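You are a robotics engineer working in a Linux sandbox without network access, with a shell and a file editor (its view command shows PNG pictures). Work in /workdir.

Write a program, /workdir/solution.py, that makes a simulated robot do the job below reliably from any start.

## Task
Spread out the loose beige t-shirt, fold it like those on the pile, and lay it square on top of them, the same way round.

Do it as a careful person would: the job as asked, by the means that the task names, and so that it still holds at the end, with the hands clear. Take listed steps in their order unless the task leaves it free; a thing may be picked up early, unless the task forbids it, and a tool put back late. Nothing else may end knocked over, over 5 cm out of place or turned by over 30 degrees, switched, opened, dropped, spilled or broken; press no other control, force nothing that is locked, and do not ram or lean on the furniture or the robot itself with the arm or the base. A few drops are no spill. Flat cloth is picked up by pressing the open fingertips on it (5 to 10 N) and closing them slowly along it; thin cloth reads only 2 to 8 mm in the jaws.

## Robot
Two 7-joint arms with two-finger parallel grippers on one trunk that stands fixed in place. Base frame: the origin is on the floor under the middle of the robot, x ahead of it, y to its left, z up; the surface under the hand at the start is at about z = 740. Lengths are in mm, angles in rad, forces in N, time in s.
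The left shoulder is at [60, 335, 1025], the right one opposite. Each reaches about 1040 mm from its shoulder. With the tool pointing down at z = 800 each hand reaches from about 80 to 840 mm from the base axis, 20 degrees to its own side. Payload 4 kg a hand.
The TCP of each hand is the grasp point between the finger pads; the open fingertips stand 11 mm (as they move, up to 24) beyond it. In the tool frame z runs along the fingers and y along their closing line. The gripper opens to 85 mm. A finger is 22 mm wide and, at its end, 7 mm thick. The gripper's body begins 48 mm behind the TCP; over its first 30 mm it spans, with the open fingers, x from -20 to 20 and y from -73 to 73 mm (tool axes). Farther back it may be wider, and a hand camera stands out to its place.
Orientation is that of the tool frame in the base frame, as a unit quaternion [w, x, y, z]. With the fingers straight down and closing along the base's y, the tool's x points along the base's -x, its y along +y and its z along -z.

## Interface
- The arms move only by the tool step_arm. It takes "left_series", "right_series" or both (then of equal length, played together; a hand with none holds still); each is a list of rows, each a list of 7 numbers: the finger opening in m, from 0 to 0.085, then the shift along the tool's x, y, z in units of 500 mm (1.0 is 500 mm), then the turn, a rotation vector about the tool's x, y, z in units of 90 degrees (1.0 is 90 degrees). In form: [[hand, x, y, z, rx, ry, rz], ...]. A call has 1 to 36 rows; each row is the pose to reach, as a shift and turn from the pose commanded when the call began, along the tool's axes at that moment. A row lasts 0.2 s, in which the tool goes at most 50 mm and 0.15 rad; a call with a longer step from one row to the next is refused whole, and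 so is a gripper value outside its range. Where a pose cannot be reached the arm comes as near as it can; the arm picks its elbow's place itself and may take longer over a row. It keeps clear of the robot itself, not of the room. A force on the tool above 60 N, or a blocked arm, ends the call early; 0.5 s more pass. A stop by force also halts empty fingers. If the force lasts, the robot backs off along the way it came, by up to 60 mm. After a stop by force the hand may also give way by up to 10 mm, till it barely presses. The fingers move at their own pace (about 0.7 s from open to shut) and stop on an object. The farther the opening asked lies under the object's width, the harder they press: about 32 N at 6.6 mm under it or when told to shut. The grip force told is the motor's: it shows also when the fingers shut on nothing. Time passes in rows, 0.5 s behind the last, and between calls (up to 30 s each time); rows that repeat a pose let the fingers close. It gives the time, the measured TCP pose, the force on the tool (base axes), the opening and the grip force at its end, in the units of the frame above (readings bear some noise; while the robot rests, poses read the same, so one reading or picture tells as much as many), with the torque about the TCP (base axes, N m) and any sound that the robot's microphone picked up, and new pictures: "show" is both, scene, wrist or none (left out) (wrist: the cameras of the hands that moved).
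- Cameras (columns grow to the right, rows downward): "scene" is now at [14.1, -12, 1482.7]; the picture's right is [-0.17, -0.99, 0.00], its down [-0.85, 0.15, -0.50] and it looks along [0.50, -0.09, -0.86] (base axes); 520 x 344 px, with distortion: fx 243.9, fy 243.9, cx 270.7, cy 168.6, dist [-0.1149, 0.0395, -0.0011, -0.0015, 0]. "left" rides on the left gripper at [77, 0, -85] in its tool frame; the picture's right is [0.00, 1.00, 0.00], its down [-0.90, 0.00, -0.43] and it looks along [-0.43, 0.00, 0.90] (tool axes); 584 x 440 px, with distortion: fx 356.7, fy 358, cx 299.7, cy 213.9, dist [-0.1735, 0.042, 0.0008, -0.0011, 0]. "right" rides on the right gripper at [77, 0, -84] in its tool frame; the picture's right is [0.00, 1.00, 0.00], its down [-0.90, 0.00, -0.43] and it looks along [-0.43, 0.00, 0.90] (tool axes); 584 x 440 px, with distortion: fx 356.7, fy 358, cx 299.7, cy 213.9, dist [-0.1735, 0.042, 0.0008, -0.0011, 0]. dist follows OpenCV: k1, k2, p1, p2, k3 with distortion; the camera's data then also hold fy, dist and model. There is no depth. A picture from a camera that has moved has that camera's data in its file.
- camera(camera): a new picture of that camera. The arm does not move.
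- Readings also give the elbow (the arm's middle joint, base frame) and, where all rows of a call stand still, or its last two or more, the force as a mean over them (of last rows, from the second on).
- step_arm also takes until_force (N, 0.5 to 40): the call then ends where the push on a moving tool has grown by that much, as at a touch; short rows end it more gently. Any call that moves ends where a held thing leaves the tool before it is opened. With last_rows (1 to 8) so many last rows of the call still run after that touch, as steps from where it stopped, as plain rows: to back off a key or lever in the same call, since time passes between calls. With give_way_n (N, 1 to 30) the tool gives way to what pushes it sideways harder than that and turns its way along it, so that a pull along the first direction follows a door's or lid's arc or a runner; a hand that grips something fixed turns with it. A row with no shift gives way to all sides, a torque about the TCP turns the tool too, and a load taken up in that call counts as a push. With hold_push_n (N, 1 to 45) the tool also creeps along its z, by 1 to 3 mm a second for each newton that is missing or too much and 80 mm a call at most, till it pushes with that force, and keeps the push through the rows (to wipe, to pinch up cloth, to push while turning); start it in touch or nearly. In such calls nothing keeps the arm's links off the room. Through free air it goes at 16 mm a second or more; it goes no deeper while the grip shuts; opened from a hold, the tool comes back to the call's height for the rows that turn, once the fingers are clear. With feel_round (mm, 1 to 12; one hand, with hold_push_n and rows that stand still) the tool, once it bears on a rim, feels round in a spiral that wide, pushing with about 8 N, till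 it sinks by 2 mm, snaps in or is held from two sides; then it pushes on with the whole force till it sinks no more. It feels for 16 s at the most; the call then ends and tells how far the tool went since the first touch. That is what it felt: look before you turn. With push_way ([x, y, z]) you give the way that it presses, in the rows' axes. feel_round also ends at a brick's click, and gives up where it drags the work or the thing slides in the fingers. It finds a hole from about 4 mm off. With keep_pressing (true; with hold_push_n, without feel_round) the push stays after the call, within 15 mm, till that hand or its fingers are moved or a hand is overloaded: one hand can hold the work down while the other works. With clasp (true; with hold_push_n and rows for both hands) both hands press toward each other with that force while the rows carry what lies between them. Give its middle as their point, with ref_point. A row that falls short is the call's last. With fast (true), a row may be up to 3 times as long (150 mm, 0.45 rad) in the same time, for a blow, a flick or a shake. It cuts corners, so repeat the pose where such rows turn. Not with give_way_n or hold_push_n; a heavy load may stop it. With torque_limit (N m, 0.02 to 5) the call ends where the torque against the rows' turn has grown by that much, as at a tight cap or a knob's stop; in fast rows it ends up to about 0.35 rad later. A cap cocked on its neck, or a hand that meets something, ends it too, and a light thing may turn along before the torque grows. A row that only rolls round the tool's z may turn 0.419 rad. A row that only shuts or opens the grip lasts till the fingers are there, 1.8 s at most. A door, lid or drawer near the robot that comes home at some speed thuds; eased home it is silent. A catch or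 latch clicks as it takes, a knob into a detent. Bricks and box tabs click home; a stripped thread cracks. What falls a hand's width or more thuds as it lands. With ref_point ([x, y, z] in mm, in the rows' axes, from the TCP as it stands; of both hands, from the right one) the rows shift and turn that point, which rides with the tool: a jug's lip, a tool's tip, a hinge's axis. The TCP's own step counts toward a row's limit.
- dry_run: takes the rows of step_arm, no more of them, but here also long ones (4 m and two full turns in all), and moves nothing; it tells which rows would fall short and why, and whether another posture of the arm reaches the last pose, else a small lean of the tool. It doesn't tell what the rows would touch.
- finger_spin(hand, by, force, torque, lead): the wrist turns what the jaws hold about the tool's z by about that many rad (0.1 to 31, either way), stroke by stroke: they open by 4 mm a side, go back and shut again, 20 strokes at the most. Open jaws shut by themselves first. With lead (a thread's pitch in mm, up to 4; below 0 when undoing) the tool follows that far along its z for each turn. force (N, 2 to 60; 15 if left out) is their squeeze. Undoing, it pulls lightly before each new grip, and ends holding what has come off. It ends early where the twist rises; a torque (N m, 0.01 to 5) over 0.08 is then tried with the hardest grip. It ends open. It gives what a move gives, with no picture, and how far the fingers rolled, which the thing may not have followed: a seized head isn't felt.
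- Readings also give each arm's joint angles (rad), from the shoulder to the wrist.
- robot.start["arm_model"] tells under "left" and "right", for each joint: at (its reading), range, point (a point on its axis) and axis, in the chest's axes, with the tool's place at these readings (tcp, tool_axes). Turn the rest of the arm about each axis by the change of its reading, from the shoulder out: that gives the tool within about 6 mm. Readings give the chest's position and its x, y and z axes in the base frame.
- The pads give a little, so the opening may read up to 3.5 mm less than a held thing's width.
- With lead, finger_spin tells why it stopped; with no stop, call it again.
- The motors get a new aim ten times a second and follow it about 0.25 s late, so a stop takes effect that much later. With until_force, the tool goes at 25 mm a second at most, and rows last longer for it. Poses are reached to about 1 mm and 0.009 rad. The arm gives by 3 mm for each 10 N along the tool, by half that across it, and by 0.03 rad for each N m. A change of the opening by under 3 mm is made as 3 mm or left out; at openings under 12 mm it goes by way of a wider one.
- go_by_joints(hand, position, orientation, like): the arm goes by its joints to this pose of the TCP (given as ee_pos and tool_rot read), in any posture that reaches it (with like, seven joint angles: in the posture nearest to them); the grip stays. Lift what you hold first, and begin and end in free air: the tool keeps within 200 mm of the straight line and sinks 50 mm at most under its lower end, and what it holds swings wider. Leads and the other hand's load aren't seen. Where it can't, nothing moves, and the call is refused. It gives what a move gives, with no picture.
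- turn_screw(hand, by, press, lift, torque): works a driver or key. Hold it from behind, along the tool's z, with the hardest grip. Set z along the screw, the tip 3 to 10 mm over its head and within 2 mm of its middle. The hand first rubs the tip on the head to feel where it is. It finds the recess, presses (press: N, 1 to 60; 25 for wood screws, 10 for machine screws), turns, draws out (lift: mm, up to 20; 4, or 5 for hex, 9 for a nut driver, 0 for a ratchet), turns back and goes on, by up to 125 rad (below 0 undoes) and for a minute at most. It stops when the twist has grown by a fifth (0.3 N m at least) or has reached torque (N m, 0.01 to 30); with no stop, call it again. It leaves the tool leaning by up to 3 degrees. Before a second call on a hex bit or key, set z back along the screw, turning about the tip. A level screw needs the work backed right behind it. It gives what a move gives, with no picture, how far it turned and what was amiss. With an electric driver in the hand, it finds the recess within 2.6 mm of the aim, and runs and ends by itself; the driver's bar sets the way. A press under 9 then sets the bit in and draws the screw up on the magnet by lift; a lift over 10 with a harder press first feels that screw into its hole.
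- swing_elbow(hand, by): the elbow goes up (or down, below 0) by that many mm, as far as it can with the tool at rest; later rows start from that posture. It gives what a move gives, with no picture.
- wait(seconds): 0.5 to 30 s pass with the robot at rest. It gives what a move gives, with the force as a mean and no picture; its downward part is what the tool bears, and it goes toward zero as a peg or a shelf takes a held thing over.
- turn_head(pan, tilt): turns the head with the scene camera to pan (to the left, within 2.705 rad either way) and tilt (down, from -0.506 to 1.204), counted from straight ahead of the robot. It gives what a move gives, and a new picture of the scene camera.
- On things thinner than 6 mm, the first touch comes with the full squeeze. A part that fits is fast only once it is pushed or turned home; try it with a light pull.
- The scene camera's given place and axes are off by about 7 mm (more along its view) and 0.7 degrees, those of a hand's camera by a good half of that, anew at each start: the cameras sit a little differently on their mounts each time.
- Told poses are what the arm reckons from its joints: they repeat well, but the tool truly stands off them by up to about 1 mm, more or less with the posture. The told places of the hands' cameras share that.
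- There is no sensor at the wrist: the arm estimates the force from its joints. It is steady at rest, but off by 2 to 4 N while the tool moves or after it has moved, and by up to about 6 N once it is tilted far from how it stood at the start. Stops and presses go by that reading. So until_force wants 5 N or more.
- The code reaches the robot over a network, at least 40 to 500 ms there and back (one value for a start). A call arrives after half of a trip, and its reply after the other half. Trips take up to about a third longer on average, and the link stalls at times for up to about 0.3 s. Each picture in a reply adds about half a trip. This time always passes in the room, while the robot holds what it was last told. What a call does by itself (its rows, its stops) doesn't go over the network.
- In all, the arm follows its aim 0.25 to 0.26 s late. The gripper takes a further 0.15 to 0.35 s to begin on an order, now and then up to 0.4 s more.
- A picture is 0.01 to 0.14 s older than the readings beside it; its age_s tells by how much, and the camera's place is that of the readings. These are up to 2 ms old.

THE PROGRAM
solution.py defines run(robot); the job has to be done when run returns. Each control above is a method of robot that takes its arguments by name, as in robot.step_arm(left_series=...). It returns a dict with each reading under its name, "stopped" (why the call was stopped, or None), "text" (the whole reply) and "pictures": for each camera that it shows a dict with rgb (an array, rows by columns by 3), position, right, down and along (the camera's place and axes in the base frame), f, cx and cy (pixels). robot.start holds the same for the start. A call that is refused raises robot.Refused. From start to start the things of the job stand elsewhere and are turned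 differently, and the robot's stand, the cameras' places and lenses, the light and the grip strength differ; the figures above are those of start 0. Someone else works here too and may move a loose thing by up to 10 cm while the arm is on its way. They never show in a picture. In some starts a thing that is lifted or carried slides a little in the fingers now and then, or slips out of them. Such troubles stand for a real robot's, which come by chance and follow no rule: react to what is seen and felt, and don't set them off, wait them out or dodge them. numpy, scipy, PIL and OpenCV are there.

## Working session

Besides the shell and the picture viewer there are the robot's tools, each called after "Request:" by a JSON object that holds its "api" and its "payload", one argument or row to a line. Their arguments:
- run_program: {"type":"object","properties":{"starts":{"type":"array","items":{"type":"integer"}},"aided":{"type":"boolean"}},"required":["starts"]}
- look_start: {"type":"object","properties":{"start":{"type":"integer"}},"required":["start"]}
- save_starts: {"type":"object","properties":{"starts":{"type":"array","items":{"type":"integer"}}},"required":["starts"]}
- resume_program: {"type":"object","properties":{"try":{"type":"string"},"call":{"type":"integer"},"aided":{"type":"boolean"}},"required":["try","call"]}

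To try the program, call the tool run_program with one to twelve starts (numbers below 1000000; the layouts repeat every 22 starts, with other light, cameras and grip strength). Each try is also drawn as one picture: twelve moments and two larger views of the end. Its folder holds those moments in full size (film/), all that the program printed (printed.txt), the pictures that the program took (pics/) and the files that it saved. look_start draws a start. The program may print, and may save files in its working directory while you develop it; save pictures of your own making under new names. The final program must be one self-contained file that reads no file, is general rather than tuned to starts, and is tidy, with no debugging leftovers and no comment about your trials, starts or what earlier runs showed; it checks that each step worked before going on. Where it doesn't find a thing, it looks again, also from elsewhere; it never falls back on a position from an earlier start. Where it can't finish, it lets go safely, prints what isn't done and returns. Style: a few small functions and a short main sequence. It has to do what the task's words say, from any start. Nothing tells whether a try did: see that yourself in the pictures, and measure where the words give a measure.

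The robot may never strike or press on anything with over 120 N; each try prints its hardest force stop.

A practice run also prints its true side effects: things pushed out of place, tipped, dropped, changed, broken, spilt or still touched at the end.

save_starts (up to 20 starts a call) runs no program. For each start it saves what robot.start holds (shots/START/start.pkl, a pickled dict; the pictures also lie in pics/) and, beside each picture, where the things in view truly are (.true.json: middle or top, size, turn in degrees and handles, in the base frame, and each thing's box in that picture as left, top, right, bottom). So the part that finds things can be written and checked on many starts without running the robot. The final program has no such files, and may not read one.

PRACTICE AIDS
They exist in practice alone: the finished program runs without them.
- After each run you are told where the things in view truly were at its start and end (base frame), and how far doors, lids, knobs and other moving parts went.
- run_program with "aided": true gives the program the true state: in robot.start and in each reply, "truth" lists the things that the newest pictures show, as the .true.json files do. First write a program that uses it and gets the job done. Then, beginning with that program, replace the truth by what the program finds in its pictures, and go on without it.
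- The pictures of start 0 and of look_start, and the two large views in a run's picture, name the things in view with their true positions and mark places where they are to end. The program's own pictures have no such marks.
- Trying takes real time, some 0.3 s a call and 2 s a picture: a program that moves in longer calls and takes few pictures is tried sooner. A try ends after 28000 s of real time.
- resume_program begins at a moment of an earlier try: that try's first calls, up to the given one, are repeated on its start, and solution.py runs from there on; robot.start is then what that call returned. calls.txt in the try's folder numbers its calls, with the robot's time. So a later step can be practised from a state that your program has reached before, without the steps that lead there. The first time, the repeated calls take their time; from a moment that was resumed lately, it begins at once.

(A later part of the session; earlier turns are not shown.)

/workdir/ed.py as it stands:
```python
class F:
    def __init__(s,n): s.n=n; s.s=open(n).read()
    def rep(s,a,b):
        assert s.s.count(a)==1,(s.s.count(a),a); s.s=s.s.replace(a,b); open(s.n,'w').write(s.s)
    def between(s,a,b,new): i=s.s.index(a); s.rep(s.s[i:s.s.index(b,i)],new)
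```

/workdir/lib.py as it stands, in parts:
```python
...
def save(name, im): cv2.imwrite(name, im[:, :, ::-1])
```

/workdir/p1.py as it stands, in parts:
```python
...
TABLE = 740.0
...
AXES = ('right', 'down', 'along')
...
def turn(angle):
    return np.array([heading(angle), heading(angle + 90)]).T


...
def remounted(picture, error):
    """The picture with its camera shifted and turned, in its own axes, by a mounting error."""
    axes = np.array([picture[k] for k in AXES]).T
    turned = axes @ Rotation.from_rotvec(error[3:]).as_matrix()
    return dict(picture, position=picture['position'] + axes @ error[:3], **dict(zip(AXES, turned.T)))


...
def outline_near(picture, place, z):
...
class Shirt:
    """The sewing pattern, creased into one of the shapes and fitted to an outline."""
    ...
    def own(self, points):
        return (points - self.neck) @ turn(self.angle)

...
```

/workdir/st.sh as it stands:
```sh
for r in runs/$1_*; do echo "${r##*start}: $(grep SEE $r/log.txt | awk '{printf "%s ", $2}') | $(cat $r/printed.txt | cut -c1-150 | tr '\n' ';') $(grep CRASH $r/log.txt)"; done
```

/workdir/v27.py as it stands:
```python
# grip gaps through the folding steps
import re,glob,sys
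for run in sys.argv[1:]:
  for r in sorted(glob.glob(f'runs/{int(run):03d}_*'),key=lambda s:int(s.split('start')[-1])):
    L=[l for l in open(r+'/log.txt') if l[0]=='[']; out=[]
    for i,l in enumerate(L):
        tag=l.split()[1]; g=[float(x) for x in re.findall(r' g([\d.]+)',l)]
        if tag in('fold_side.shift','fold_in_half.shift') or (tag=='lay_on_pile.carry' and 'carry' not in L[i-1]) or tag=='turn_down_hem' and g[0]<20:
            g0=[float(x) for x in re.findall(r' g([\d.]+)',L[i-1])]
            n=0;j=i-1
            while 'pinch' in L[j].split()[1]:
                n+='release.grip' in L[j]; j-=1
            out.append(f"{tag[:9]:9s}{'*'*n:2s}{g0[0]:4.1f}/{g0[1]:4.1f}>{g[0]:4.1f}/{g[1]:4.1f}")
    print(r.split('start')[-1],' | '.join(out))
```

View /workdir/pics/s.png

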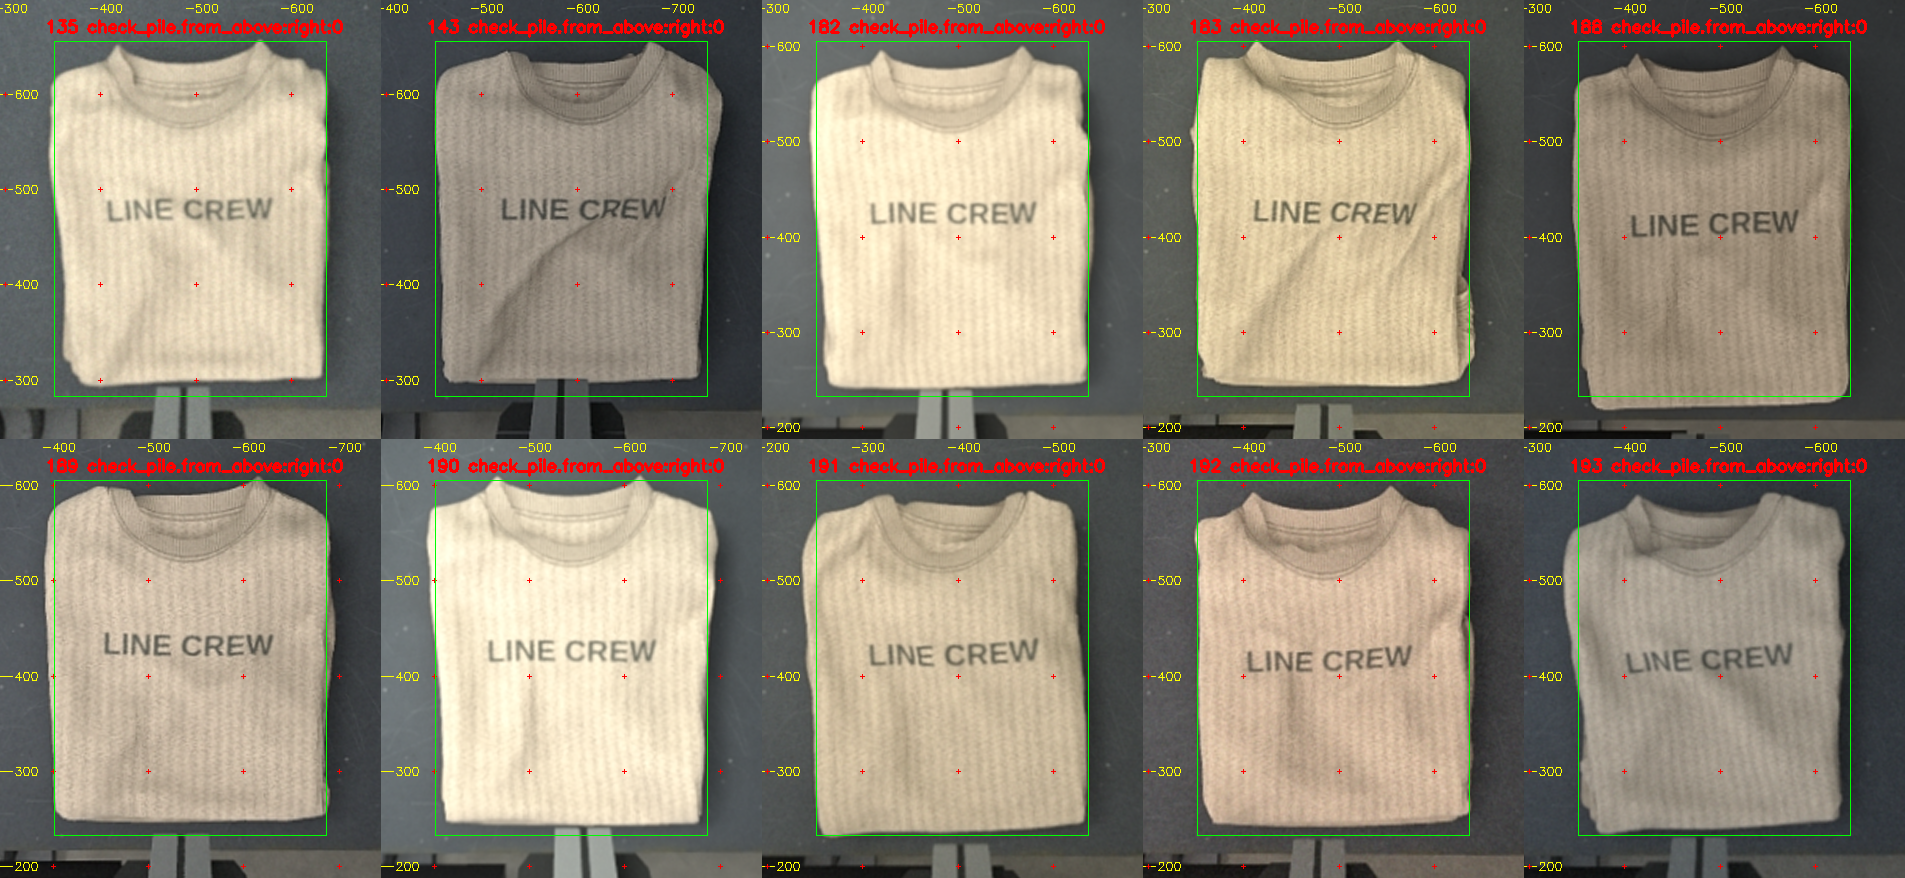

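```bash
cd /workdir && cat > v31.py <<'E'
# final edges against the pile's true box (positive = beyond it), and the size on the table before
import pickle,sys,glob,re,numpy as np
from p1 import *
PILES=[[469, -594], [419, -444], [419, -494], [469, -494], [419, -494], [419, -494], [419, -494], [419, -494], [419, -494], [419, -394], [419, -494], [469, -594], [419, -494], [419, -544], [419, -544], [419, -394], [419, -494], [419, -494], [469, -594], [419, -494], [419, -544], [419, -494]]
for run in sys.argv[1:]:
  A=[]
  for r in sorted(glob.glob(f'runs/{int(run):03d}_*'),key=lambda s:int(s.split('start')[-1])):
    k=int(r.split('start')[-1]); L=pickle.load(open(r+'/log.pkl','rb')); c=np.array(PILES[k%22],float)
    E=[l['errors'] for l in L if 'errors' in l]
    get=lambda l:remounted(dict(l['pictures']['right'],camera='right',**{q:np.array(l['pictures']['right'][q],float) for q in ('position',)+AXES}),E[-1]['right'])
    F=[l for l in L if l['tag']=='check_pile.from_above']; T=[l for l in L if l['tag']=='lay_on_pile.from_above']
    if not F: continue
    P=get(T[-1]); s=Shirt(outline_near(P,P['position'][:2],TABLE+12),'folded'); o=s.own(s.outline); before=np.ptp(o,axis=0)
    o=(outline_near(get(F[0]),c,790)-c)@turn(1)
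    mid=o[np.abs(o[:,1])<100]; band=o[np.abs(o[:,0]+10)<140]
    v=[-np.median(mid[mid[:,0]<0,0])-186,o[:,0].max()-186,np.median(o[(np.abs(o[:,1])<35)&(o[:,0]>0),0])-165,np.median(band[band[:,1]>0,1])-143,-np.median(band[band[:,1]<0,1])-143,o[:,1].max()-143,-o[:,1].min()-143,*np.ptp(o,axis=0),*before]
    A.append(v); print(k,'near %4.0f peak %4.0f neck %4.0f | left %4.0f right %4.0f | max l %4.0f r %4.0f | size %4.0f %4.0f  table %4.0f %4.0f'%tuple(v))
  print('run',run,'median',np.median(A,0).round())
E
python v31.py 34 35 36
```

```text
144 near  nan peak    2 neck    4 | left    5 right   -7 | max l    9 r    1 | size  361  297  table  372  296
145 near  -13 peak   -6 neck   -6 | left    1 right   -6 | max l    6 r    3 | size  355  295  table  370  292
146 near  nan peak    6 neck    4 | left   -3 right    3 | max l    8 r    7 | size  363  301  table  368  290
147 near  nan peak    6 neck    6 | left   -3 right   -2 | max l    9 r    5 | size  361  300  table  359  292
148 near  nan peak    6 neck    8 | left   -7 right   -1 | max l   -2 r   13 | size  359  297  table  365  291
149 near  nan peak   -0 neck   -2 | left   -3 right    2 | max l    4 r   11 | size  361  301  table  339  298
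150 near  -13 peak   -0 neck   -2 | left    1 right   -3 | max l    5 r    5 | size  359  297  table  364  293
151 near  nan peak   -0 neck    2 | left   -1 right   -5 | max l    2 r    2 | size  363  290  table  373  289
152 near  nan peak    4 neck    4 | left    9 right  -13 | max l   23 r   -0 | size  359  309  table  360  302
153 near  nan peak   -2 neck   -2 | left   -5 right    5 | max l    3 r   16 | size  359  305  table  365  297
154 near  nan peak    8 neck    8 | left   -3 right    5 | max l    6 r   15 | size  365  306  table  368  294
165 near  nan peak   -4 neck   -4 | left    4 right   -6 | max l    7 r    4 | size  355  297  table  352  290
run 34 median [ nan   1.   3.  -2.  -3.   6.   5. 360. 298. 365. 292.]
176 near  nan peak    2 neck    6 | left   -1 right   -6 | max l    6 r    9 | size  363  300  table  375  290
177 near  -15 peak    4 neck    4 | left    1 right   -9 | max l   15 r   -3 | size  367  298  table  371  286
178 near  nan peak   -0 neck   -0 | left   -4 right   -3 | max l   -2 r    7 | size  365  291  table  377  290
179 near  nan peak   -8 neck   -8 | left   -5 right   -8 | max l    3 r   -1 | size  359  288  table  376  286
180 near  nan peak   -4 neck   -6 | left   -5 right    8 | max l   -2 r   17 | size  357  300  table  382  285
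181 near  nan peak    0 neck    0 | left   -2 right  -11 | max l    0 r   -1 | size  365  286  table  373  276
182 near  nan peak   -0 neck   -1 | left    7 right    8 | max l   18 r   23 | size  359  326  table  358  300
184 near  nan peak    6 neck    8 | left    0 right   -2 | max l    3 r    7 | size  365  296  table  375  290
185 near   -7 peak    0 neck   -2 | left   -1 right   -3 | max l    2 r    3 | size  365  291  table  374  280
186 near  nan peak    0 neck    4 | left   -3 right  -11 | max l   11 r   -7 | size  363  290  table  372  283
187 near  nan peak   -8 neck   -8 | left  -10 right   11 | max l   -6 r   31 | size  357  310  table  343  291
run 35 median [ nan   0.  -0.  -2.  -3.   3.   7. 363. 296. 374. 286.]
135 near  nan peak   -2 neck   -2 | left   -1 right   -4 | max l    8 r   -1 | size  359  294  table  374  289
143 near  nan peak   -2 neck   -2 | left   -4 right   -1 | max l   -0 r   19 | size  357  305  table  377  286
182 near  nan peak   -2 neck   -2 | left    3 right   -5 | max l    8 r    1 | size  357  295  table  374  290
183 near  nan peak    2 neck    2 | left    1 right   -3 | max l    3 r    3 | size  361  292  table  369  302
188 near  nan peak   -4 neck   -6 | left   -1 right   -2 | max l    3 r    3 | size  369  292  table  370  282
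189 near  nan peak   -2 neck    2 | left    1 right    3 | max l    4 r   11 | size  357  302  table  377  299
190 near  nan peak    6 neck    6 | left   -3 right   -5 | max l    7 r    9 | size  366  302  table  372  290
191 near  nan peak  -10 neck   -2 | left    7 right   -7 | max l   12 r   -4 | size  359  294  table  373  288
192 near  nan peak   -0 neck   -2 | left   -2 right    2 | max l    1 r    5 | size  357  293  table  373  290
193 near  nan peak  -12 neck  -12 | left    2 right  -10 | max l   12 r   -3 | size  353  295  table  382  283
run 36 median [ nan  -2.  -2.  -0.  -3.   6.   3. 358. 294. 374. 290.]
numpy/_core/fromnumeric.py:3860: RuntimeWarning: Mean of empty slice.
  return _methods._mean(a, axis=axis, dtype=dtype,
numpy/_core/_methods.py:144: RuntimeWarning: invalid value encountered in scalar divide
  ret = ret.dtype.type(ret / rcount)
```

```bash
cd /workdir && python - <<'E'
import pickle,glob
for r in sorted(glob.glob('runs/036_*')):
    L=pickle.load(open(r+'/log.pkl','rb'))
    F=[l for l in L if l['tag']=='check_pile.from_above']; T=[l for l in L if l['tag']=='lay_on_pile.from_above']
    if not F: continue
    if r.endswith('135'):
        for t in F[0]['truth']: print(t)
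    for l in (T[-1],F[0]):
        t=[t for t in l['truth'] if 'own_corners' in t][0]
        print(r[-3:],{k:v for k,v in t.items() if k not in('own_corners','name','handles')})
E
```

```text
{'name': 'beige t-shirt', 'centre': [462.0, -496.0, 794.0], 'corners': [[297.0, -377.0, 792.0], [304.0, -627.0, 801.0], [624.0, -630.0, 788.0], [609.0, -348.0, 792.0]], 'top_z': 824.0, 'own_corners': [[567.0, -419.0, 781.0], [583.0, -569.0, 786.0], [538.0, -432.0, 800.0], [554.0, -506.0, 790.0]], 'lies_open': 0.28, 'neck': [632.0, -492.0, 781.0]}
{'name': 'blue laundry tote', 'centre': [745.0, 550.0, 782.0], 'size': [300.0, 230.0, 85.0], 'yaw': 0.0, 'tilt': 0, 'foot_top_z': [740.0, 825.0]}
135 {'centre': [463.0, -4.0, 755.0], 'corners': [[300.0, 118.0, 753.0], [301.0, -131.0, 763.0], [639.0, -143.0, 751.0], [622.0, 131.0, 755.0]], 'top_z': 786.0, 'lies_open': 0.29, 'neck': [644.0, -5.0, 742.0]}
135 {'centre': [462.0, -496.0, 794.0], 'corners': [[297.0, -377.0, 792.0], [304.0, -627.0, 801.0], [624.0, -630.0, 788.0], [609.0, -348.0, 792.0]], 'top_z': 824.0, 'lies_open': 0.28, 'neck': [632.0, -492.0, 781.0]}
143 {'centre': [466.0, -19.0, 756.0], 'corners': [[296.0, 106.0, 768.0], [300.0, -149.0, 762.0], [639.0, -153.0, 751.0], [634.0, 121.0, 743.0]], 'top_z': 789.0, 'lies_open': 0.28, 'neck': [648.0, -25.0, 742.0]}
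143 {'centre': [468.0, -596.0, 794.0], 'corners': [[300.0, -469.0, 805.0], [302.0, -725.0, 800.0], [622.0, -740.0, 788.0], [625.0, -463.0, 784.0]], 'top_z': 825.0, 'lies_open': 0.27, 'neck': [634.0, -604.0, 781.0]}
182 {'centre': [403.0, 5.0, 753.0], 'corners': [[243.0, 144.0, 760.0], [241.0, -124.0, 767.0], [577.0, -125.0, 754.0], [566.0, 146.0, 741.0]], 'top_z': 783.0, 'lies_open': 0.29, 'neck': [586.0, 0.0, 742.0]}
182 {'centre': [413.0, -497.0, 792.0], 'corners': [[252.0, -366.0, 799.0], [254.0, -634.0, 798.0], [583.0, -616.0, 790.0], [566.0, -351.0, 779.0]], 'top_z': 822.0, 'lies_open': 0.28, 'neck': [584.0, -496.0, 781.0]}
183 {'centre': [415.0, -2.0, 756.0], 'corners': [[254.0, 131.0, 763.0], [254.0, -141.0, 765.0], [577.0, -142.0, 749.0], [587.0, 128.0, 744.0]], 'top_z': 789.0, 'lies_open': 0.28, 'neck': [592.0, 1.0, 742.0]}
183 {'centre': [417.0, -492.0, 794.0], 'corners': [[258.0, -363.0, 800.0], [256.0, -625.0, 802.0], [573.0, -633.0, 783.0], [581.0, -362.0, 792.0]], 'top_z': 827.0, 'lies_open': 0.28, 'neck': [587.0, -487.0, 781.0]}
188 {'centre': [407.0, -24.0, 757.0], 'corners': [[242.0, 98.0, 755.0], [246.0, -145.0, 765.0], [575.0, -153.0, 757.0], [572.0, 110.0, 755.0]], 'top_z': 786.0, 'lies_open': 0.27, 'neck': [580.0, -23.0, 742.0]}
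188 {'centre': [400.0, -496.0, 793.0], 'corners': [[234.0, -373.0, 805.0], [240.0, -623.0, 797.0], [571.0, -628.0, 793.0], [563.0, -357.0, 799.0]], 'top_z': 826.0, 'lies_open': 0.28, 'neck': [579.0, -490.0, 781.0]}
189 {'centre': [411.0, -33.0, 754.0], 'corners': [[244.0, 94.0, 758.0], [247.0, -165.0, 764.0], [586.0, -158.0, 748.0], [581.0, 115.0, 746.0]], 'top_z': 783.0, 'lies_open': 0.3, 'neck': [593.0, -25.0, 742.0]}
189 {'centre': [415.0, -547.0, 792.0], 'corners': [[250.0, -423.0, 807.0], [257.0, -687.0, 803.0], [568.0, -678.0, 796.0], [572.0, -402.0, 772.0]], 'top_z': 826.0, 'lies_open': 0.29, 'neck': [587.0, -542.0, 781.0]}
190 {'centre': [419.0, -19.0, 754.0], 'corners': [[256.0, 113.0, 763.0], [248.0, -144.0, 765.0], [583.0, -158.0, 752.0], [590.0, 124.0, 746.0]], 'top_z': 786.0, 'lies_open': 0.28, 'neck': [599.0, -19.0, 742.0]}
190 {'centre': [417.0, -546.0, 792.0], 'corners': [[254.0, -417.0, 812.0], [249.0, -674.0, 804.0], [569.0, -687.0, 799.0], [575.0, -397.0, 784.0]], 'top_z': 825.0, 'lies_open': 0.28, 'neck': [589.0, -541.0, 781.0]}
191 {'centre': [400.0, 31.0, 756.0], 'corners': [[234.0, 158.0, 768.0], [238.0, -104.0, 758.0], [572.0, -100.0, 757.0], [570.0, 169.0, 751.0]], 'top_z': 788.0, 'lies_open': 0.28, 'neck': [583.0, 30.0, 742.0]}
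191 {'centre': [409.0, -391.0, 794.0], 'corners': [[239.0, -267.0, 805.0], [252.0, -532.0, 801.0], [579.0, -517.0, 794.0], [566.0, -253.0, 777.0]], 'top_z': 821.0, 'lies_open': 0.28, 'neck': [584.0, -393.0, 781.0]}
192 {'centre': [407.0, -1.0, 755.0], 'corners': [[243.0, 135.0, 756.0], [247.0, -133.0, 753.0], [586.0, -114.0, 760.0], [573.0, 141.0, 746.0]], 'top_z': 783.0, 'lies_open': 0.29, 'neck': [589.0, 1.0, 742.0]}
192 {'centre': [415.0, -499.0, 793.0], 'corners': [[253.0, -370.0, 796.0], [265.0, -643.0, 788.0], [562.0, -634.0, 794.0], [567.0, -350.0, 785.0]], 'top_z': 825.0, 'lies_open': 0.28, 'neck': [583.0, -485.0, 781.0]}
193 {'centre': [409.0, -8.0, 756.0], 'corners': [[241.0, -130.0, 761.0], [578.0, -154.0, 745.0], [581.0, 121.0, 746.0], [245.0, 119.0, 760.0]], 'top_z': 784.0, 'lies_open': 0.28, 'neck': [589.0, -21.0, 742.0]}
193 {'centre': [414.0, -491.0, 794.0], 'corners': [[239.0, -382.0, 800.0], [257.0, -622.0, 801.0], [579.0, -626.0, 790.0], [559.0, -350.0, 780.0]], 'top_z': 827.0, 'lies_open': 0.28, 'neck': [572.0, -492.0, 781.0]}
```

```bash
cd /workdir && python - <<'E'
from ed import F
f=F('p2.py')
f.between("        return [(hang - 12, z + 100","\n    taken","""        return [(hang - 4, z + 100 + hang, 38), (hang - 4, z + 17 + hang, 38),
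                (0.5 * hang + 10, z + 20 + 0.7 * hang, 38), (19, z + 97, 38), (3, z + 47, 23)]
""")
E
cat p1.py p2.py dbg.py > solution.py && python mock.py; grep -c . /tmp/m/log.txt; grep CRASH -A12 /tmp/m/log.txt; grep SEE /tmp/m/log.txt | cut -c1-60; cp p2.py p2_037.py; cp p1.py p1_037.py
cat > v32.py <<'E'
# aided runs: true corners on the pile against its true box (positive = beyond), hem places
import pickle,sys,glob,numpy as np
PILES=[[469, -594], [419, -444], [419, -494], [469, -494], [419, -494], [419, -494], [419, -494], [419, -494], [419, -494], [419, -394], [419, -494], [469, -594], [419, -494], [419, -544], [419, -544], [419, -394], [419, -494], [419, -494], [469, -594], [419, -494], [419, -544], [419, -494]]
for run in sys.argv[1:]:
  A=[]
  for r in sorted(glob.glob(f'runs/{int(run):03d}_*'),key=lambda s:int(s.split('start')[-1])):
    k=int(r.split('start')[-1]); L=pickle.load(open(r+'/log.pkl','rb')); c=np.array(PILES[k%22],float)
    F=[l for l in L if l['tag']=='check_pile.from_above']; T=[l for l in L if l['tag']=='lay_on_pile.from_above']
    if not F: continue
    a,b=[[t for t in l['truth'] if 'own_corners' in t][0] for l in (T[-1],F[0])]
    def m(t):
        C=np.array(t['corners']); n=C[np.argsort(C[:,0])[:2]]; return n[np.argsort(-n[:,1])]
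    na,nb=m(a),m(b)
    v=[*(c[0]-186-nb[:,0]),b['neck'][0]-c[0]-165,b['neck'][1]-c[1],a['neck'][0]+21-na[:,0].mean(),b['neck'][0]+21-nb[:,0].mean(),a['top_z']-740,b['top_z']-779,*(a['neck'][0]-np.array(a['own_corners'])[:2,0]),*(b['neck'][0]-np.array(b['own_corners'])[:2,0])]
    A.append(v); print(k,'near l/r %4.0f %4.0f neck %4.0f y %4.0f | len %4.0f > %4.0f | height %3.0f > %3.0f | hem %3.0f %3.0f > %3.0f %3.0f'%tuple(v))
  print('run',run,'median',np.median(A,0).round())
E
python v32.py 36
```

```text
153
SEE heaped 4.1 [613.7  20.9] 0.8 {'hem': 333, 'sleeve': 172}
SEE heaped 4.8 [821.5   5.7] -1.3 {'hem': 331, 'sleeve': 185
SEE hem up 8.0 [826.5  -0.9] 2.9 {'hem': 326} far 900.0 top 
SEE flat 7.2 [813.1 -19.3] 0.6 {'end': 631} far 900.0 top 76
SEE flat 6.5 [839.8 -12.5] 1.1 {'end': 660} far 900.0 top 76
SEE left folded 4.4 [840.5  -7.4] 0.6 {'left': 130, 'end': 6
SEE strip 5.6 [840.3  -7.5] 0.8 {'left': 128, 'right': 143, 
SEE folded 4.3 [640.   -6.1] 0.5 {'left': 134, 'right': 159,
135 near l/r  -14  -21 neck   -2 y    2 | len  364 >  352 | height  46 >  45 | hem  74  67 >  65  49
143 near l/r  -17  -19 neck    0 y  -10 | len  371 >  354 | height  49 >  46 | hem  71  79 >  47  62
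182 near l/r  -19  -21 neck    0 y   -2 | len  365 >  352 | height  43 >  43 | hem  70  68 >  55  53
183 near l/r  -25  -23 neck    3 y    7 | len  359 >  351 | height  49 >  48 | hem  57  72 >  38  64
188 near l/r   -1   -7 neck   -5 y    4 | len  357 >  363 | height  46 >  47 | hem  77  63 >  68  61
189 near l/r  -17  -24 neck    3 y    2 | len  368 >  354 | height  43 >  47 | hem  71  73 >  54  59
190 near l/r  -21  -16 neck    5 y    3 | len  368 >  358 | height  46 >  46 | hem  61  73 >  45  65
191 near l/r   -6  -19 neck    0 y    1 | len  368 >  360 | height  48 >  42 | hem  73  77 >  57  61
192 near l/r  -20  -32 neck   -1 y    9 | len  365 >  345 | height  43 >  46 | hem  69  61 >  47  37
193 near l/r   -6  -24 neck  -12 y    2 | len  367 >  345 | height  44 >  48 | hem  68  69 >  47  40
run 36 median [-17. -21.   0.   2. 366. 353.  46.  46.  70.  70.  50.  60.]
```

Request:
{"api": "run_program", "payload": {
  "starts": [180,184,194,195,196,197,198,199,200,201,202,203],
  "aided": true
}}

```text
start 180: the program ran to its end; ended at 348 s after 130 calls; force stops 0; side effects: none; picture: runs/037_start180/film.png
truly, at the start (base frame, mm): beige t-shirt middle [511.0, 1.0, 745.0], its own corners (two of the hem, then the upper outer ends) [[524.0, 335.0, 748.0], [759.0, -102.0, 742.0], [478.0, -163.0, 752.0], [570.0, 324.0, 741.0]], the middle of its top edge [701.0, -38.0, 742.0], 54% lying open; folded beige t-shirt middle [419.0, -494.0, 769.0], turned -89.0 degrees; folded beige t-shirt middle [436.0, -489.0, 749.0], turned -91.0 degrees
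truly, at the end (base frame, mm): beige t-shirt middle [414.0, -489.0, 793.0], its own corners (two of the hem, then the upper outer ends) [[525.0, -430.0, 788.0], [517.0, -525.0, 797.0], [502.0, -443.0, 800.0], [493.0, -542.0, 794.0]], the middle of its top edge [588.0, -486.0, 781.0], 28% lying open; folded beige t-shirt middle [419.0, -494.0, 769.0], turned -89.0 degrees; blue laundry tote middle [695.0, 550.0, 782.0], turned 0.0 degrees; folded beige t-shirt middle [436.0, -489.0, 749.0], turned -91.0 degrees

start 184: the program ran to its end; ended at 354 s after 136 calls; force stops 0; side effects: none; picture: runs/037_start184/film.png
truly, at the start (base frame, mm): beige t-shirt middle [439.0, 9.0, 745.0], its own corners (two of the hem, then the upper outer ends) [[472.0, 342.0, 748.0], [680.0, -109.0, 742.0], [396.0, -152.0, 752.0], [517.0, 327.0, 741.0]], the middle of its top edge [626.0, -42.0, 742.0], 54% lying open; folded beige t-shirt middle [419.0, -494.0, 769.0], turned -89.0 degrees; folded beige t-shirt middle [436.0, -489.0, 749.0], turned -91.0 degrees
truly, at the end (base frame, mm): beige t-shirt middle [415.0, -500.0, 794.0], its own corners (two of the hem, then the upper outer ends) [[530.0, -466.0, 784.0], [530.0, -588.0, 784.0], [489.0, -454.0, 804.0], [497.0, -547.0, 801.0]], the middle of its top edge [582.0, -502.0, 781.0], 27% lying open; folded beige t-shirt middle [419.0, -494.0, 769.0], turned -89.0 degrees; blue laundry tote middle [695.0, 550.0, 782.0], turned 0.0 degrees; folded beige t-shirt middle [436.0, -489.0, 749.0], turned -91.0 degrees

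start 194: the program ran to its end; ended at 368 s after 131 calls; force stops 0; side effects: none; picture: runs/037_start194/film.png
truly, at the start (base frame, mm): beige t-shirt middle [490.0, -96.0, 745.0], its own corners (two of the hem, then the upper outer ends) [[515.0, 238.0, 748.0], [733.0, -208.0, 742.0], [450.0, -258.0, 752.0], [560.0, 225.0, 741.0]], the middle of its top edge [678.0, -142.0, 742.0], 54% lying open; folded beige t-shirt middle [469.0, -594.0, 769.0], turned -89.0 degrees; folded beige t-shirt middle [486.0, -589.0, 749.0], turned -91.0 degrees
truly, at the end (base frame, mm): beige t-shirt middle [470.0, -593.0, 793.0], its own corners (two of the hem, then the upper outer ends) [[597.0, -533.0, 782.0], [583.0, -653.0, 790.0], [559.0, -542.0, 799.0], [534.0, -655.0, 791.0]], the middle of its top edge [633.0, -586.0, 781.0], 27% lying open; folded beige t-shirt middle [469.0, -594.0, 769.0], turned -89.0 degrees; folded beige t-shirt middle [486.0, -589.0, 749.0], turned -91.0 degrees; blue laundry tote middle [745.0, 450.0, 782.0], turned 0.0 degrees

start 195: the program ran to its end; ended at 343 s after 130 calls; force stops 0; side effects: none; picture: runs/037_start195/film.png
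truly, at the start (base frame, mm): beige t-shirt middle [446.0, 62.0, 745.0], its own corners (two of the hem, then the upper outer ends) [[457.0, 396.0, 748.0], [693.0, -40.0, 742.0], [413.0, -102.0, 752.0], [502.0, 385.0, 741.0]], the middle of its top edge [635.0, 23.0, 742.0], 54% lying open; folded beige t-shirt middle [419.0, -494.0, 769.0], turned -89.0 degrees; folded beige t-shirt middle [436.0, -489.0, 749.0], turned -91.0 degrees
truly, at the end (base frame, mm): beige t-shirt middle [410.0, -497.0, 793.0], its own corners (two of the hem, then the upper outer ends) [[536.0, -404.0, 781.0], [539.0, -593.0, 786.0], [481.0, -443.0, 800.0], [458.0, -542.0, 795.0]], the middle of its top edge [583.0, -490.0, 781.0], 29% lying open; folded beige t-shirt middle [419.0, -494.0, 769.0], turned -89.0 degrees; blue laundry tote middle [695.0, 550.0, 782.0], turned 0.0 degrees; folded beige t-shirt middle [436.0, -489.0, 749.0], turned -91.0 degrees

start 196: the program ran to its end; ended at 367 s after 130 calls; force stops 0; side effects: none; picture: runs/037_start196/film.png
truly, at the start (base frame, mm): beige t-shirt middle [491.0, -41.0, 745.0], its own corners (two of the hem, then the upper outer ends) [[486.0, 293.0, 748.0], [743.0, -131.0, 742.0], [466.0, -206.0, 752.0], [532.0, 284.0, 741.0]], the middle of its top edge [682.0, -70.0, 742.0], 54% lying open; folded beige t-shirt middle [419.0, -544.0, 769.0], turned -89.0 degrees; folded beige t-shirt middle [436.0, -539.0, 749.0], turned -91.0 degrees
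truly, at the end (base frame, mm): beige t-shirt middle [409.0, -543.0, 793.0], its own corners (two of the hem, then the upper outer ends) [[524.0, -472.0, 781.0], [513.0, -630.0, 797.0], [498.0, -479.0, 802.0], [467.0, -601.0, 798.0]], the middle of its top edge [583.0, -539.0, 781.0], 29% lying open; blue laundry tote middle [695.0, 500.0, 782.0], turned 0.0 degrees; folded beige t-shirt middle [419.0, -544.0, 769.0], turned -89.0 degrees; folded beige t-shirt middle [436.0, -539.0, 749.0], turned -91.0 degrees

start 197: the program ran to its end; ended at 326 s after 130 calls; force stops 0; side effects: none; picture: runs/037_start197/film.png
truly, at the start (base frame, mm): beige t-shirt middle [448.0, 28.0, 745.0], its own corners (two of the hem, then the upper outer ends) [[490.0, 359.0, 748.0], [685.0, -97.0, 742.0], [400.0, -133.0, 752.0], [534.0, 344.0, 741.0]], the middle of its top edge [633.0, -29.0, 742.0], 54% lying open; folded beige t-shirt middle [419.0, -494.0, 769.0], turned -89.0 degrees; folded beige t-shirt middle [436.0, -489.0, 749.0], turned -91.0 degrees
truly, at the end (base frame, mm): beige t-shirt middle [413.0, -491.0, 794.0], its own corners (two of the hem, then the upper outer ends) [[529.0, -430.0, 781.0], [503.0, -542.0, 796.0], [495.0, -445.0, 797.0], [476.0, -530.0, 803.0]], the middle of its top edge [588.0, -476.0, 781.0], 29% lying open; folded beige t-shirt middle [419.0, -494.0, 769.0], turned -89.0 degrees; blue laundry tote middle [695.0, 550.0, 782.0], turned 0.0 degrees; folded beige t-shirt middle [436.0, -489.0, 749.0], turned -91.0 degrees

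start 198: the program ran to its end; ended at 346 s after 131 calls; force stops 0; side effects: none; picture: runs/037_start198/film.png
truly, at the start (base frame, mm): beige t-shirt middle [467.0, -50.0, 745.0], its own corners (two of the hem, then the upper outer ends) [[486.0, 284.0, 748.0], [712.0, -157.0, 742.0], [431.0, -213.0, 752.0], [531.0, 272.0, 741.0]], the middle of its top edge [656.0, -93.0, 742.0], 54% lying open; folded beige t-shirt middle [469.0, -594.0, 769.0], turned -89.0 degrees; folded beige t-shirt middle [486.0, -589.0, 749.0], turned -91.0 degrees
truly, at the end (base frame, mm): beige t-shirt middle [469.0, -599.0, 793.0], its own corners (two of the hem, then the upper outer ends) [[585.0, -527.0, 781.0], [570.0, -656.0, 793.0], [565.0, -559.0, 801.0], [540.0, -646.0, 794.0]], the middle of its top edge [633.0, -605.0, 781.0], 27% lying open; folded beige t-shirt middle [469.0, -594.0, 769.0], turned -89.0 degrees; folded beige t-shirt middle [486.0, -589.0, 749.0], turned -91.0 degrees; blue laundry tote middle [745.0, 450.0, 782.0], turned 0.0 degrees

start 199: the program ran to its end; ended at 363 s after 130 calls; force stops 0; side effects: none; picture: runs/037_start199/film.png
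truly, at the start (base frame, mm): beige t-shirt middle [452.0, 79.0, 745.0], its own corners (two of the hem, then the upper outer ends) [[456.0, 414.0, 748.0], [702.0, -18.0, 742.0], [423.0, -85.0, 752.0], [502.0, 403.0, 741.0]], the middle of its top edge [643.0, 45.0, 742.0], 54% lying open; folded beige t-shirt middle [419.0, -444.0, 769.0], turned -89.0 degrees; folded beige t-shirt middle [436.0, -439.0, 749.0], turned -91.0 degrees; blue laundry tote middle [695.0, 600.0, 782.0], turned 0.0 degrees
truly, at the end (base frame, mm): beige t-shirt middle [413.0, -444.0, 794.0], its own corners (two of the hem, then the upper outer ends) [[537.0, -337.0, 786.0], [524.0, -500.0, 787.0], [507.0, -399.0, 793.0], [484.0, -497.0, 801.0]], the middle of its top edge [564.0, -436.0, 781.0], 28% lying open; folded beige t-shirt middle [419.0, -444.0, 769.0], turned -89.0 degrees; folded beige t-shirt middle [436.0, -439.0, 749.0], turned -91.0 degrees; blue laundry tote middle [695.0, 600.0, 782.0], turned 0.0 degrees

start 200: the program ran to its end; ended at 362 s after 130 calls; force stops 0; side effects: none; picture: runs/037_start200/film.png
truly, at the start (base frame, mm): beige t-shirt middle [466.0, 31.0, 745.0], its own corners (two of the hem, then the upper outer ends) [[445.0, 365.0, 748.0], [722.0, -47.0, 742.0], [449.0, -135.0, 752.0], [491.0, 358.0, 741.0]], the middle of its top edge [658.0, 11.0, 742.0], 54% lying open; folded beige t-shirt middle [419.0, -494.0, 769.0], turned -89.0 degrees; folded beige t-shirt middle [436.0, -489.0, 749.0], turned -91.0 degrees
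truly, at the end (base frame, mm): beige t-shirt middle [415.0, -495.0, 795.0], its own corners (two of the hem, then the upper outer ends) [[525.0, -427.0, 785.0], [518.0, -534.0, 793.0], [507.0, -446.0, 802.0], [489.0, -545.0, 796.0]], the middle of its top edge [585.0, -496.0, 781.0], 27% lying open; folded beige t-shirt middle [419.0, -494.0, 769.0], turned -89.0 degrees; blue laundry tote middle [695.0, 550.0, 782.0], turned 0.0 degrees; folded beige t-shirt middle [436.0, -489.0, 749.0], turned -91.0 degrees

start 201: the program ran to its end; ended at 356 s after 130 calls; force stops 0; side effects: none; picture: runs/037_start201/film.png
truly, at the start (base frame, mm): beige t-shirt middle [502.0, 20.0, 745.0], its own corners (two of the hem, then the upper outer ends) [[522.0, 354.0, 748.0], [747.0, -88.0, 742.0], [465.0, -143.0, 752.0], [567.0, 342.0, 741.0]], the middle of its top edge [691.0, -23.0, 742.0], 54% lying open
truly, at the end (base frame, mm): beige t-shirt middle [462.0, -493.0, 794.0], its own corners (two of the hem, then the upper outer ends) [[571.0, -415.0, 781.0], [573.0, -539.0, 785.0], [553.0, -433.0, 802.0], [527.0, -530.0, 802.0]], the middle of its top edge [634.0, -487.0, 781.0], 28% lying open; folded beige t-shirt middle [469.0, -494.0, 769.0], turned -89.0 degrees; folded beige t-shirt middle [486.0, -489.0, 749.0], turned -91.0 degrees; blue laundry tote middle [745.0, 550.0, 782.0], turned 0.0 degrees

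start 202: the program ran to its end; ended at 351 s after 130 calls; force stops 0; side effects: none; picture: runs/037_start202/film.png
truly, at the start (base frame, mm): beige t-shirt middle [511.0, 1.0, 745.0], its own corners (two of the hem, then the upper outer ends) [[524.0, 335.0, 748.0], [759.0, -103.0, 742.0], [478.0, -163.0, 752.0], [570.0, 323.0, 741.0]], the middle of its top edge [701.0, -39.0, 742.0], 54% lying open; folded beige t-shirt middle [419.0, -494.0, 769.0], turned -89.0 degrees; folded beige t-shirt middle [436.0, -489.0, 749.0], turned -91.0 degrees; blue laundry tote middle [695.0, 550.0, 782.0], turned 0.0 degrees
truly, at the end (base frame, mm): beige t-shirt middle [414.0, -489.0, 793.0], its own corners (two of the hem, then the upper outer ends) [[525.0, -419.0, 784.0], [523.0, -520.0, 791.0], [505.0, -422.0, 801.0], [493.0, -547.0, 792.0]], the middle of its top edge [580.0, -480.0, 781.0], 27% lying open; folded beige t-shirt middle [419.0, -494.0, 769.0], turned -89.0 degrees; blue laundry tote middle [695.0, 550.0, 782.0], turned 0.0 degrees; folded beige t-shirt middle [436.0, -489.0, 749.0], turned -91.0 degrees

start 203: the program ran to its end; ended at 333 s after 130 calls; force stops 0; side effects: none; picture: runs/037_start203/film.png
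truly, at the start (base frame, mm): beige t-shirt middle [422.0, 51.0, 745.0], its own corners (two of the hem, then the upper outer ends) [[431.0, 385.0, 748.0], [670.0, -50.0, 742.0], [390.0, -114.0, 752.0], [477.0, 374.0, 741.0]], the middle of its top edge [612.0, 13.0, 742.0], 54% lying open; folded beige t-shirt middle [419.0, -494.0, 769.0], turned -89.0 degrees; folded beige t-shirt middle [436.0, -489.0, 749.0], turned -91.0 degrees
truly, at the end (base frame, mm): beige t-shirt middle [413.0, -492.0, 794.0], its own corners (two of the hem, then the upper outer ends) [[524.0, -424.0, 780.0], [537.0, -555.0, 789.0], [494.0, -431.0, 801.0], [490.0, -513.0, 788.0]], the middle of its top edge [579.0, -488.0, 781.0], 28% lying open; folded beige t-shirt middle [419.0, -494.0, 769.0], turned -89.0 degrees; blue laundry tote middle [695.0, 550.0, 782.0], turned 0.0 degrees; folded beige t-shirt middle [436.0, -489.0, 749.0], turned -91.0 degrees
```

```bash
cd /workdir; sh st.sh 037 | cut -c1-150; python v27.py 37; python v32.py 37; python tg.py 37 "check_pile.from_above:right:0" p-230,230,-200,200 1.25 6
```

```text
180: heaped heaped hem flat flat left strip folded  |  
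184: heaped heaped hem flat flat left strip folded  |  
194: heaped heaped hem flat flat left strip folded  |  
195: heaped heaped hem flat flat left strip folded  |  
196: heaped heaped hem flat flat left strip folded  |  
197: heaped heaped hem flat flat left strip folded  |  
198: heaped heaped hem flat flat left strip folded  |  
199: heaped heaped hem flat flat right strip folded  |  
200: heaped heaped hem flat flat left strip folded  |  
201: heaped heaped hem flat flat left strip folded  |  
202: heaped heaped hem flat flat left strip folded  |  
203: heaped heaped hem flat flat left strip folded  |  
180 turn_down   3.2/ 3.2> 3.2/ 2.9 | fold_side   3.5/ 7.2> 3.5/ 7.2 | fold_side   3.2/ 5.1> 3.5/ 4.8 | fold_in_h   3.5/ 3.5> 3.5/ 3.5 | lay_on_pi   9.6/ 8.0> 9.1/ 7.2
184 turn_down*  5.9/ 2.3> 5.3/ 2.3 | fold_side   4.0/ 3.3> 4.0/ 3.3 | fold_side   4.0/ 5.0> 4.0/ 4.3 | fold_in_h   3.6/ 6.3> 3.6/ 3.6 | lay_on_pi   7.6/ 7.9> 6.3/ 7.6
194 turn_down   3.0/ 3.4> 3.0/ 3.0 | fold_side   4.2/ 4.2> 3.4/ 4.2 | fold_side   4.9/ 4.2> 4.9/ 4.2 | fold_in_h   3.4/ 3.4> 3.4/ 3.4 | lay_on_pi   7.6/ 8.7> 7.6/ 8.0
195 turn_down   4.3/ 4.1> 4.3/ 3.6 | fold_side   4.3/ 4.8> 4.3/ 4.3 | fold_side   5.3/ 4.1> 5.3/ 4.1 | fold_in_h   3.1/ 3.6> 3.1/ 3.6 | lay_on_pi   8.4/10.1> 7.9/ 9.1
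196 turn_down   3.1/ 3.6> 3.1/ 3.6 | fold_side   4.3/ 3.6> 4.3/ 3.6 | fold_side   3.1/ 6.5> 3.1/ 6.5 | fold_in_h   4.3/ 3.6> 4.3/ 3.6 | lay_on_pi   7.9/ 8.8> 7.6/ 7.9
197 turn_down   5.3/ 3.3> 4.8/ 3.3 | fold_side   4.8/ 7.3> 4.8/ 6.8 | fold_side   4.0/ 4.0> 4.4/ 4.0 | fold_in_h   3.5/ 4.4> 3.5/ 4.0 | lay_on_pi  12.3/ 7.9>10.8/ 7.3
198 turn_down   3.2/ 3.2> 3.2/ 3.2 | fold_side   4.0/ 6.4> 4.0/ 6.4 | fold_side   4.4/ 4.4> 4.8/ 3.6 | fold_in_h   3.6/ 3.6> 3.6/ 3.6 | lay_on_pi   8.4/ 8.8> 8.0/ 8.0
199 turn_down   3.7/ 3.3> 3.7/ 3.0 | fold_side   5.9/ 4.4> 5.2/ 4.1 | fold_side   3.7/ 3.7> 4.1/ 3.7 | fold_in_h   4.4/ 3.7> 4.1/ 3.7 | lay_on_pi   9.6/ 9.2> 9.2/ 7.8
200 turn_down   3.5/ 3.2> 3.5/ 3.2 | fold_side   4.0/ 6.1> 4.0/ 5.6 | fold_side   4.0/ 4.5> 4.0/ 4.0 | fold_in_h   3.5/ 3.5> 3.2/ 3.5 | lay_on_pi   8.3/ 8.0> 7.7/ 7.2
201 turn_down   5.1/ 3.6> 5.1/ 3.6 | fold_side   4.8/ 4.0> 4.8/ 3.6 | fold_side   5.1/ 4.0> 5.1/ 4.0 | fold_in_h   3.2/ 3.6> 3.2/ 3.6 | lay_on_pi   9.1/ 8.4> 8.0/ 8.0
202 turn_down   3.2/ 5.2> 3.2/ 4.3 | fold_side   3.6/ 4.8> 3.6/ 4.8 | fold_side   4.1/ 3.2> 4.3/ 3.2 | fold_in_h   4.3/ 4.1> 4.1/ 3.6 | lay_on_pi   9.2/ 9.2> 8.8/ 8.8
203 turn_down   3.2/ 3.5> 2.9/ 3.5 | fold_side   6.4/ 3.8> 6.4/ 3.8 | fold_side   3.8/ 3.8> 3.8/ 3.8 | fold_in_h   3.5/ 3.8> 3.5/ 3.8 | lay_on_pi   8.3/ 9.3> 7.7/ 8.3
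180 near l/r  -15  -16 neck    4 y    8 | len  364 >  360 | height  43 >  44 | hem  68  78 >  63  71
184 near l/r  -14  -22 neck   -2 y   -8 | len  362 >  352 | height  46 >  44 | hem  67  68 >  52  52
194 near l/r  -25  -20 neck   -1 y    8 | len  366 >  348 | height  42 >  45 | hem  61  69 >  36  50
195 near l/r  -31  -18 neck   -1 y    4 | len  358 >  346 | height  45 >  44 | hem  76  43 >  47  44
196 near l/r   -6  -16 neck   -1 y    5 | len  366 >  360 | height  43 >  43 | hem  71  82 >  59  70
197 near l/r  -24   -9 neck    4 y   18 | len  358 >  360 | height  49 >  48 | hem  71  79 >  59  85
198 near l/r  -17  -30 neck   -1 y  -11 | len  372 >  348 | height  42 >  47 | hem  72  82 >  48  63
199 near l/r  -15  -22 neck  -20 y    8 | len  365 >  334 | height  41 >  43 | hem  74  71 >  27  40
200 near l/r  -19  -16 neck    1 y   -2 | len  358 >  356 | height  44 >  51 | hem  67  73 >  60  67
201 near l/r  -12  -14 neck    0 y    7 | len  364 >  359 | height  47 >  46 | hem  96  73 >  63  61
202 near l/r   -7  -24 neck   -4 y   14 | len  366 >  352 | height  43 >  47 | hem  75  74 >  55  57
203 near l/r  -10  -22 neck   -5 y    6 | len  360 >  351 | height  46 >  48 | hem  74  68 >  55  42
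run 37 median [-15. -19.  -1.   6. 364. 352.  44.  46.  72.  73.  55.  59.]
```

View /workdir/pics/s.png

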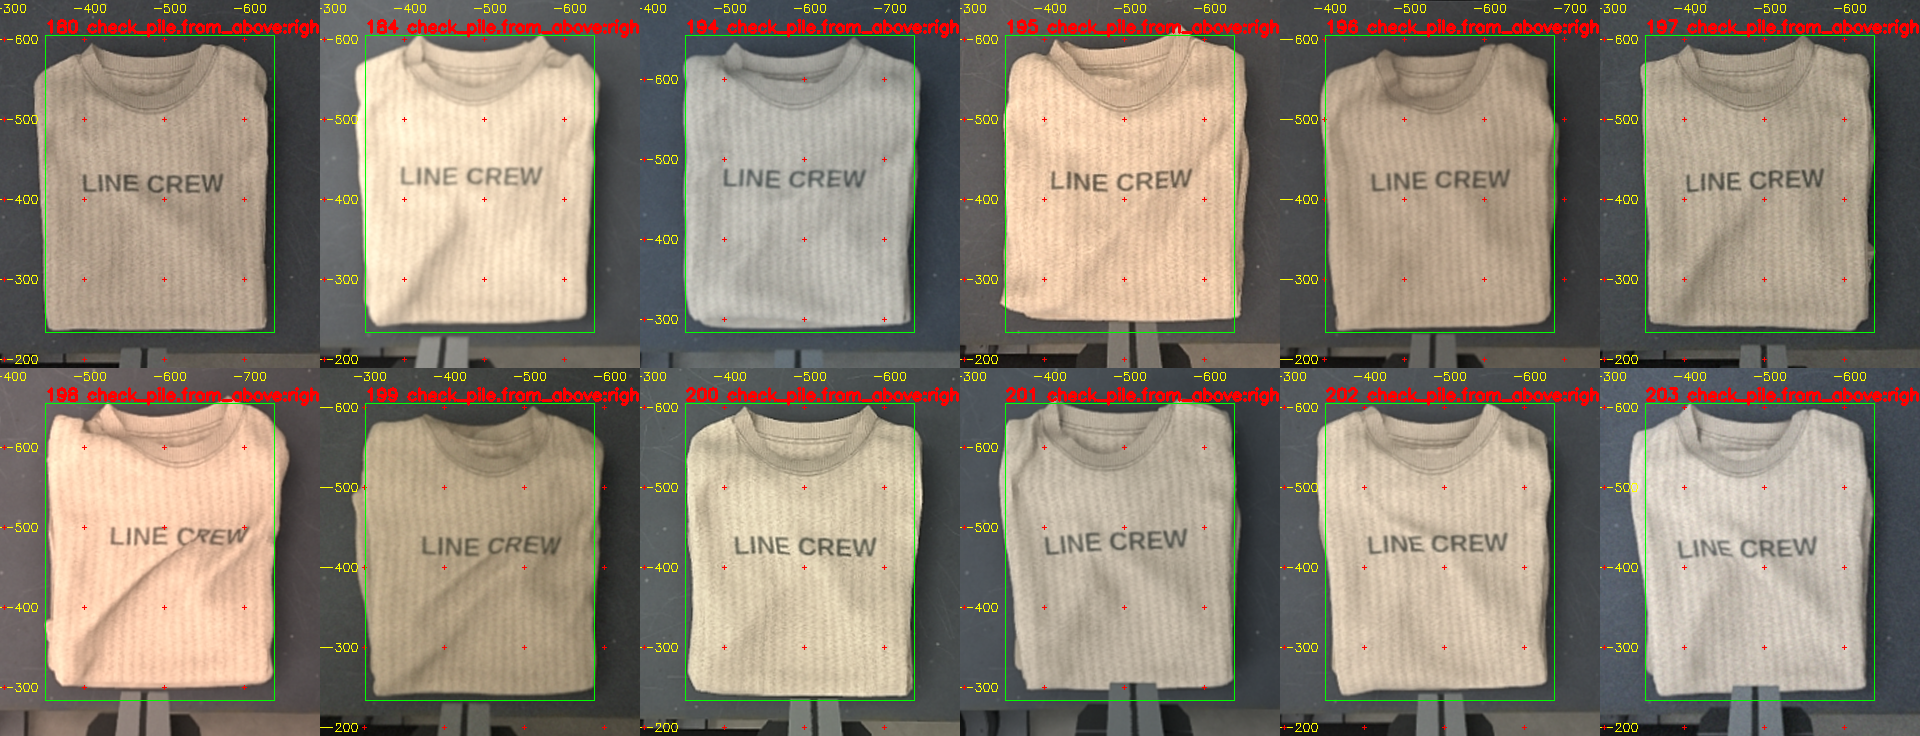

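```bash
cd /workdir && cat > v33.py <<'E'
import pickle,sys,glob,numpy as np,cv2
from lib import save
rows=[]
for k in sys.argv[2].split(','):
    L=pickle.load(open(glob.glob(f'runs/{int(sys.argv[1]):03d}_start{k}')[0]+'/log.pkl','rb'))
    C=[l['pictures']['scene']['rgb'] for l in L if l['tag']=='lay_on_pile.carry']
    T=[l['pictures']['right']['rgb'] for l in L if l['tag']=='lay_on_pile.from_above'][-1]
    F=[l['pictures']['right']['rgb'] for l in L if l['tag']=='check_pile.from_above'][-1]
    z=lambda a:cv2.resize(np.ascontiguousarray(a),(400,400),interpolation=cv2.INTER_CUBIC)
    im=np.hstack([z(T[10:340,135:465]),z(C[0][50:270,170:390]),z(C[-1][90:290,320:520]),z(F[10:340,135:465])]); cv2.putText(im,k,(5,25),0,.8,(255,0,0),2); rows.append(im)
save('pics/s.png',np.vstack(rows))
E
python v33.py 37 199,198,194
```

```text
(no output)
```

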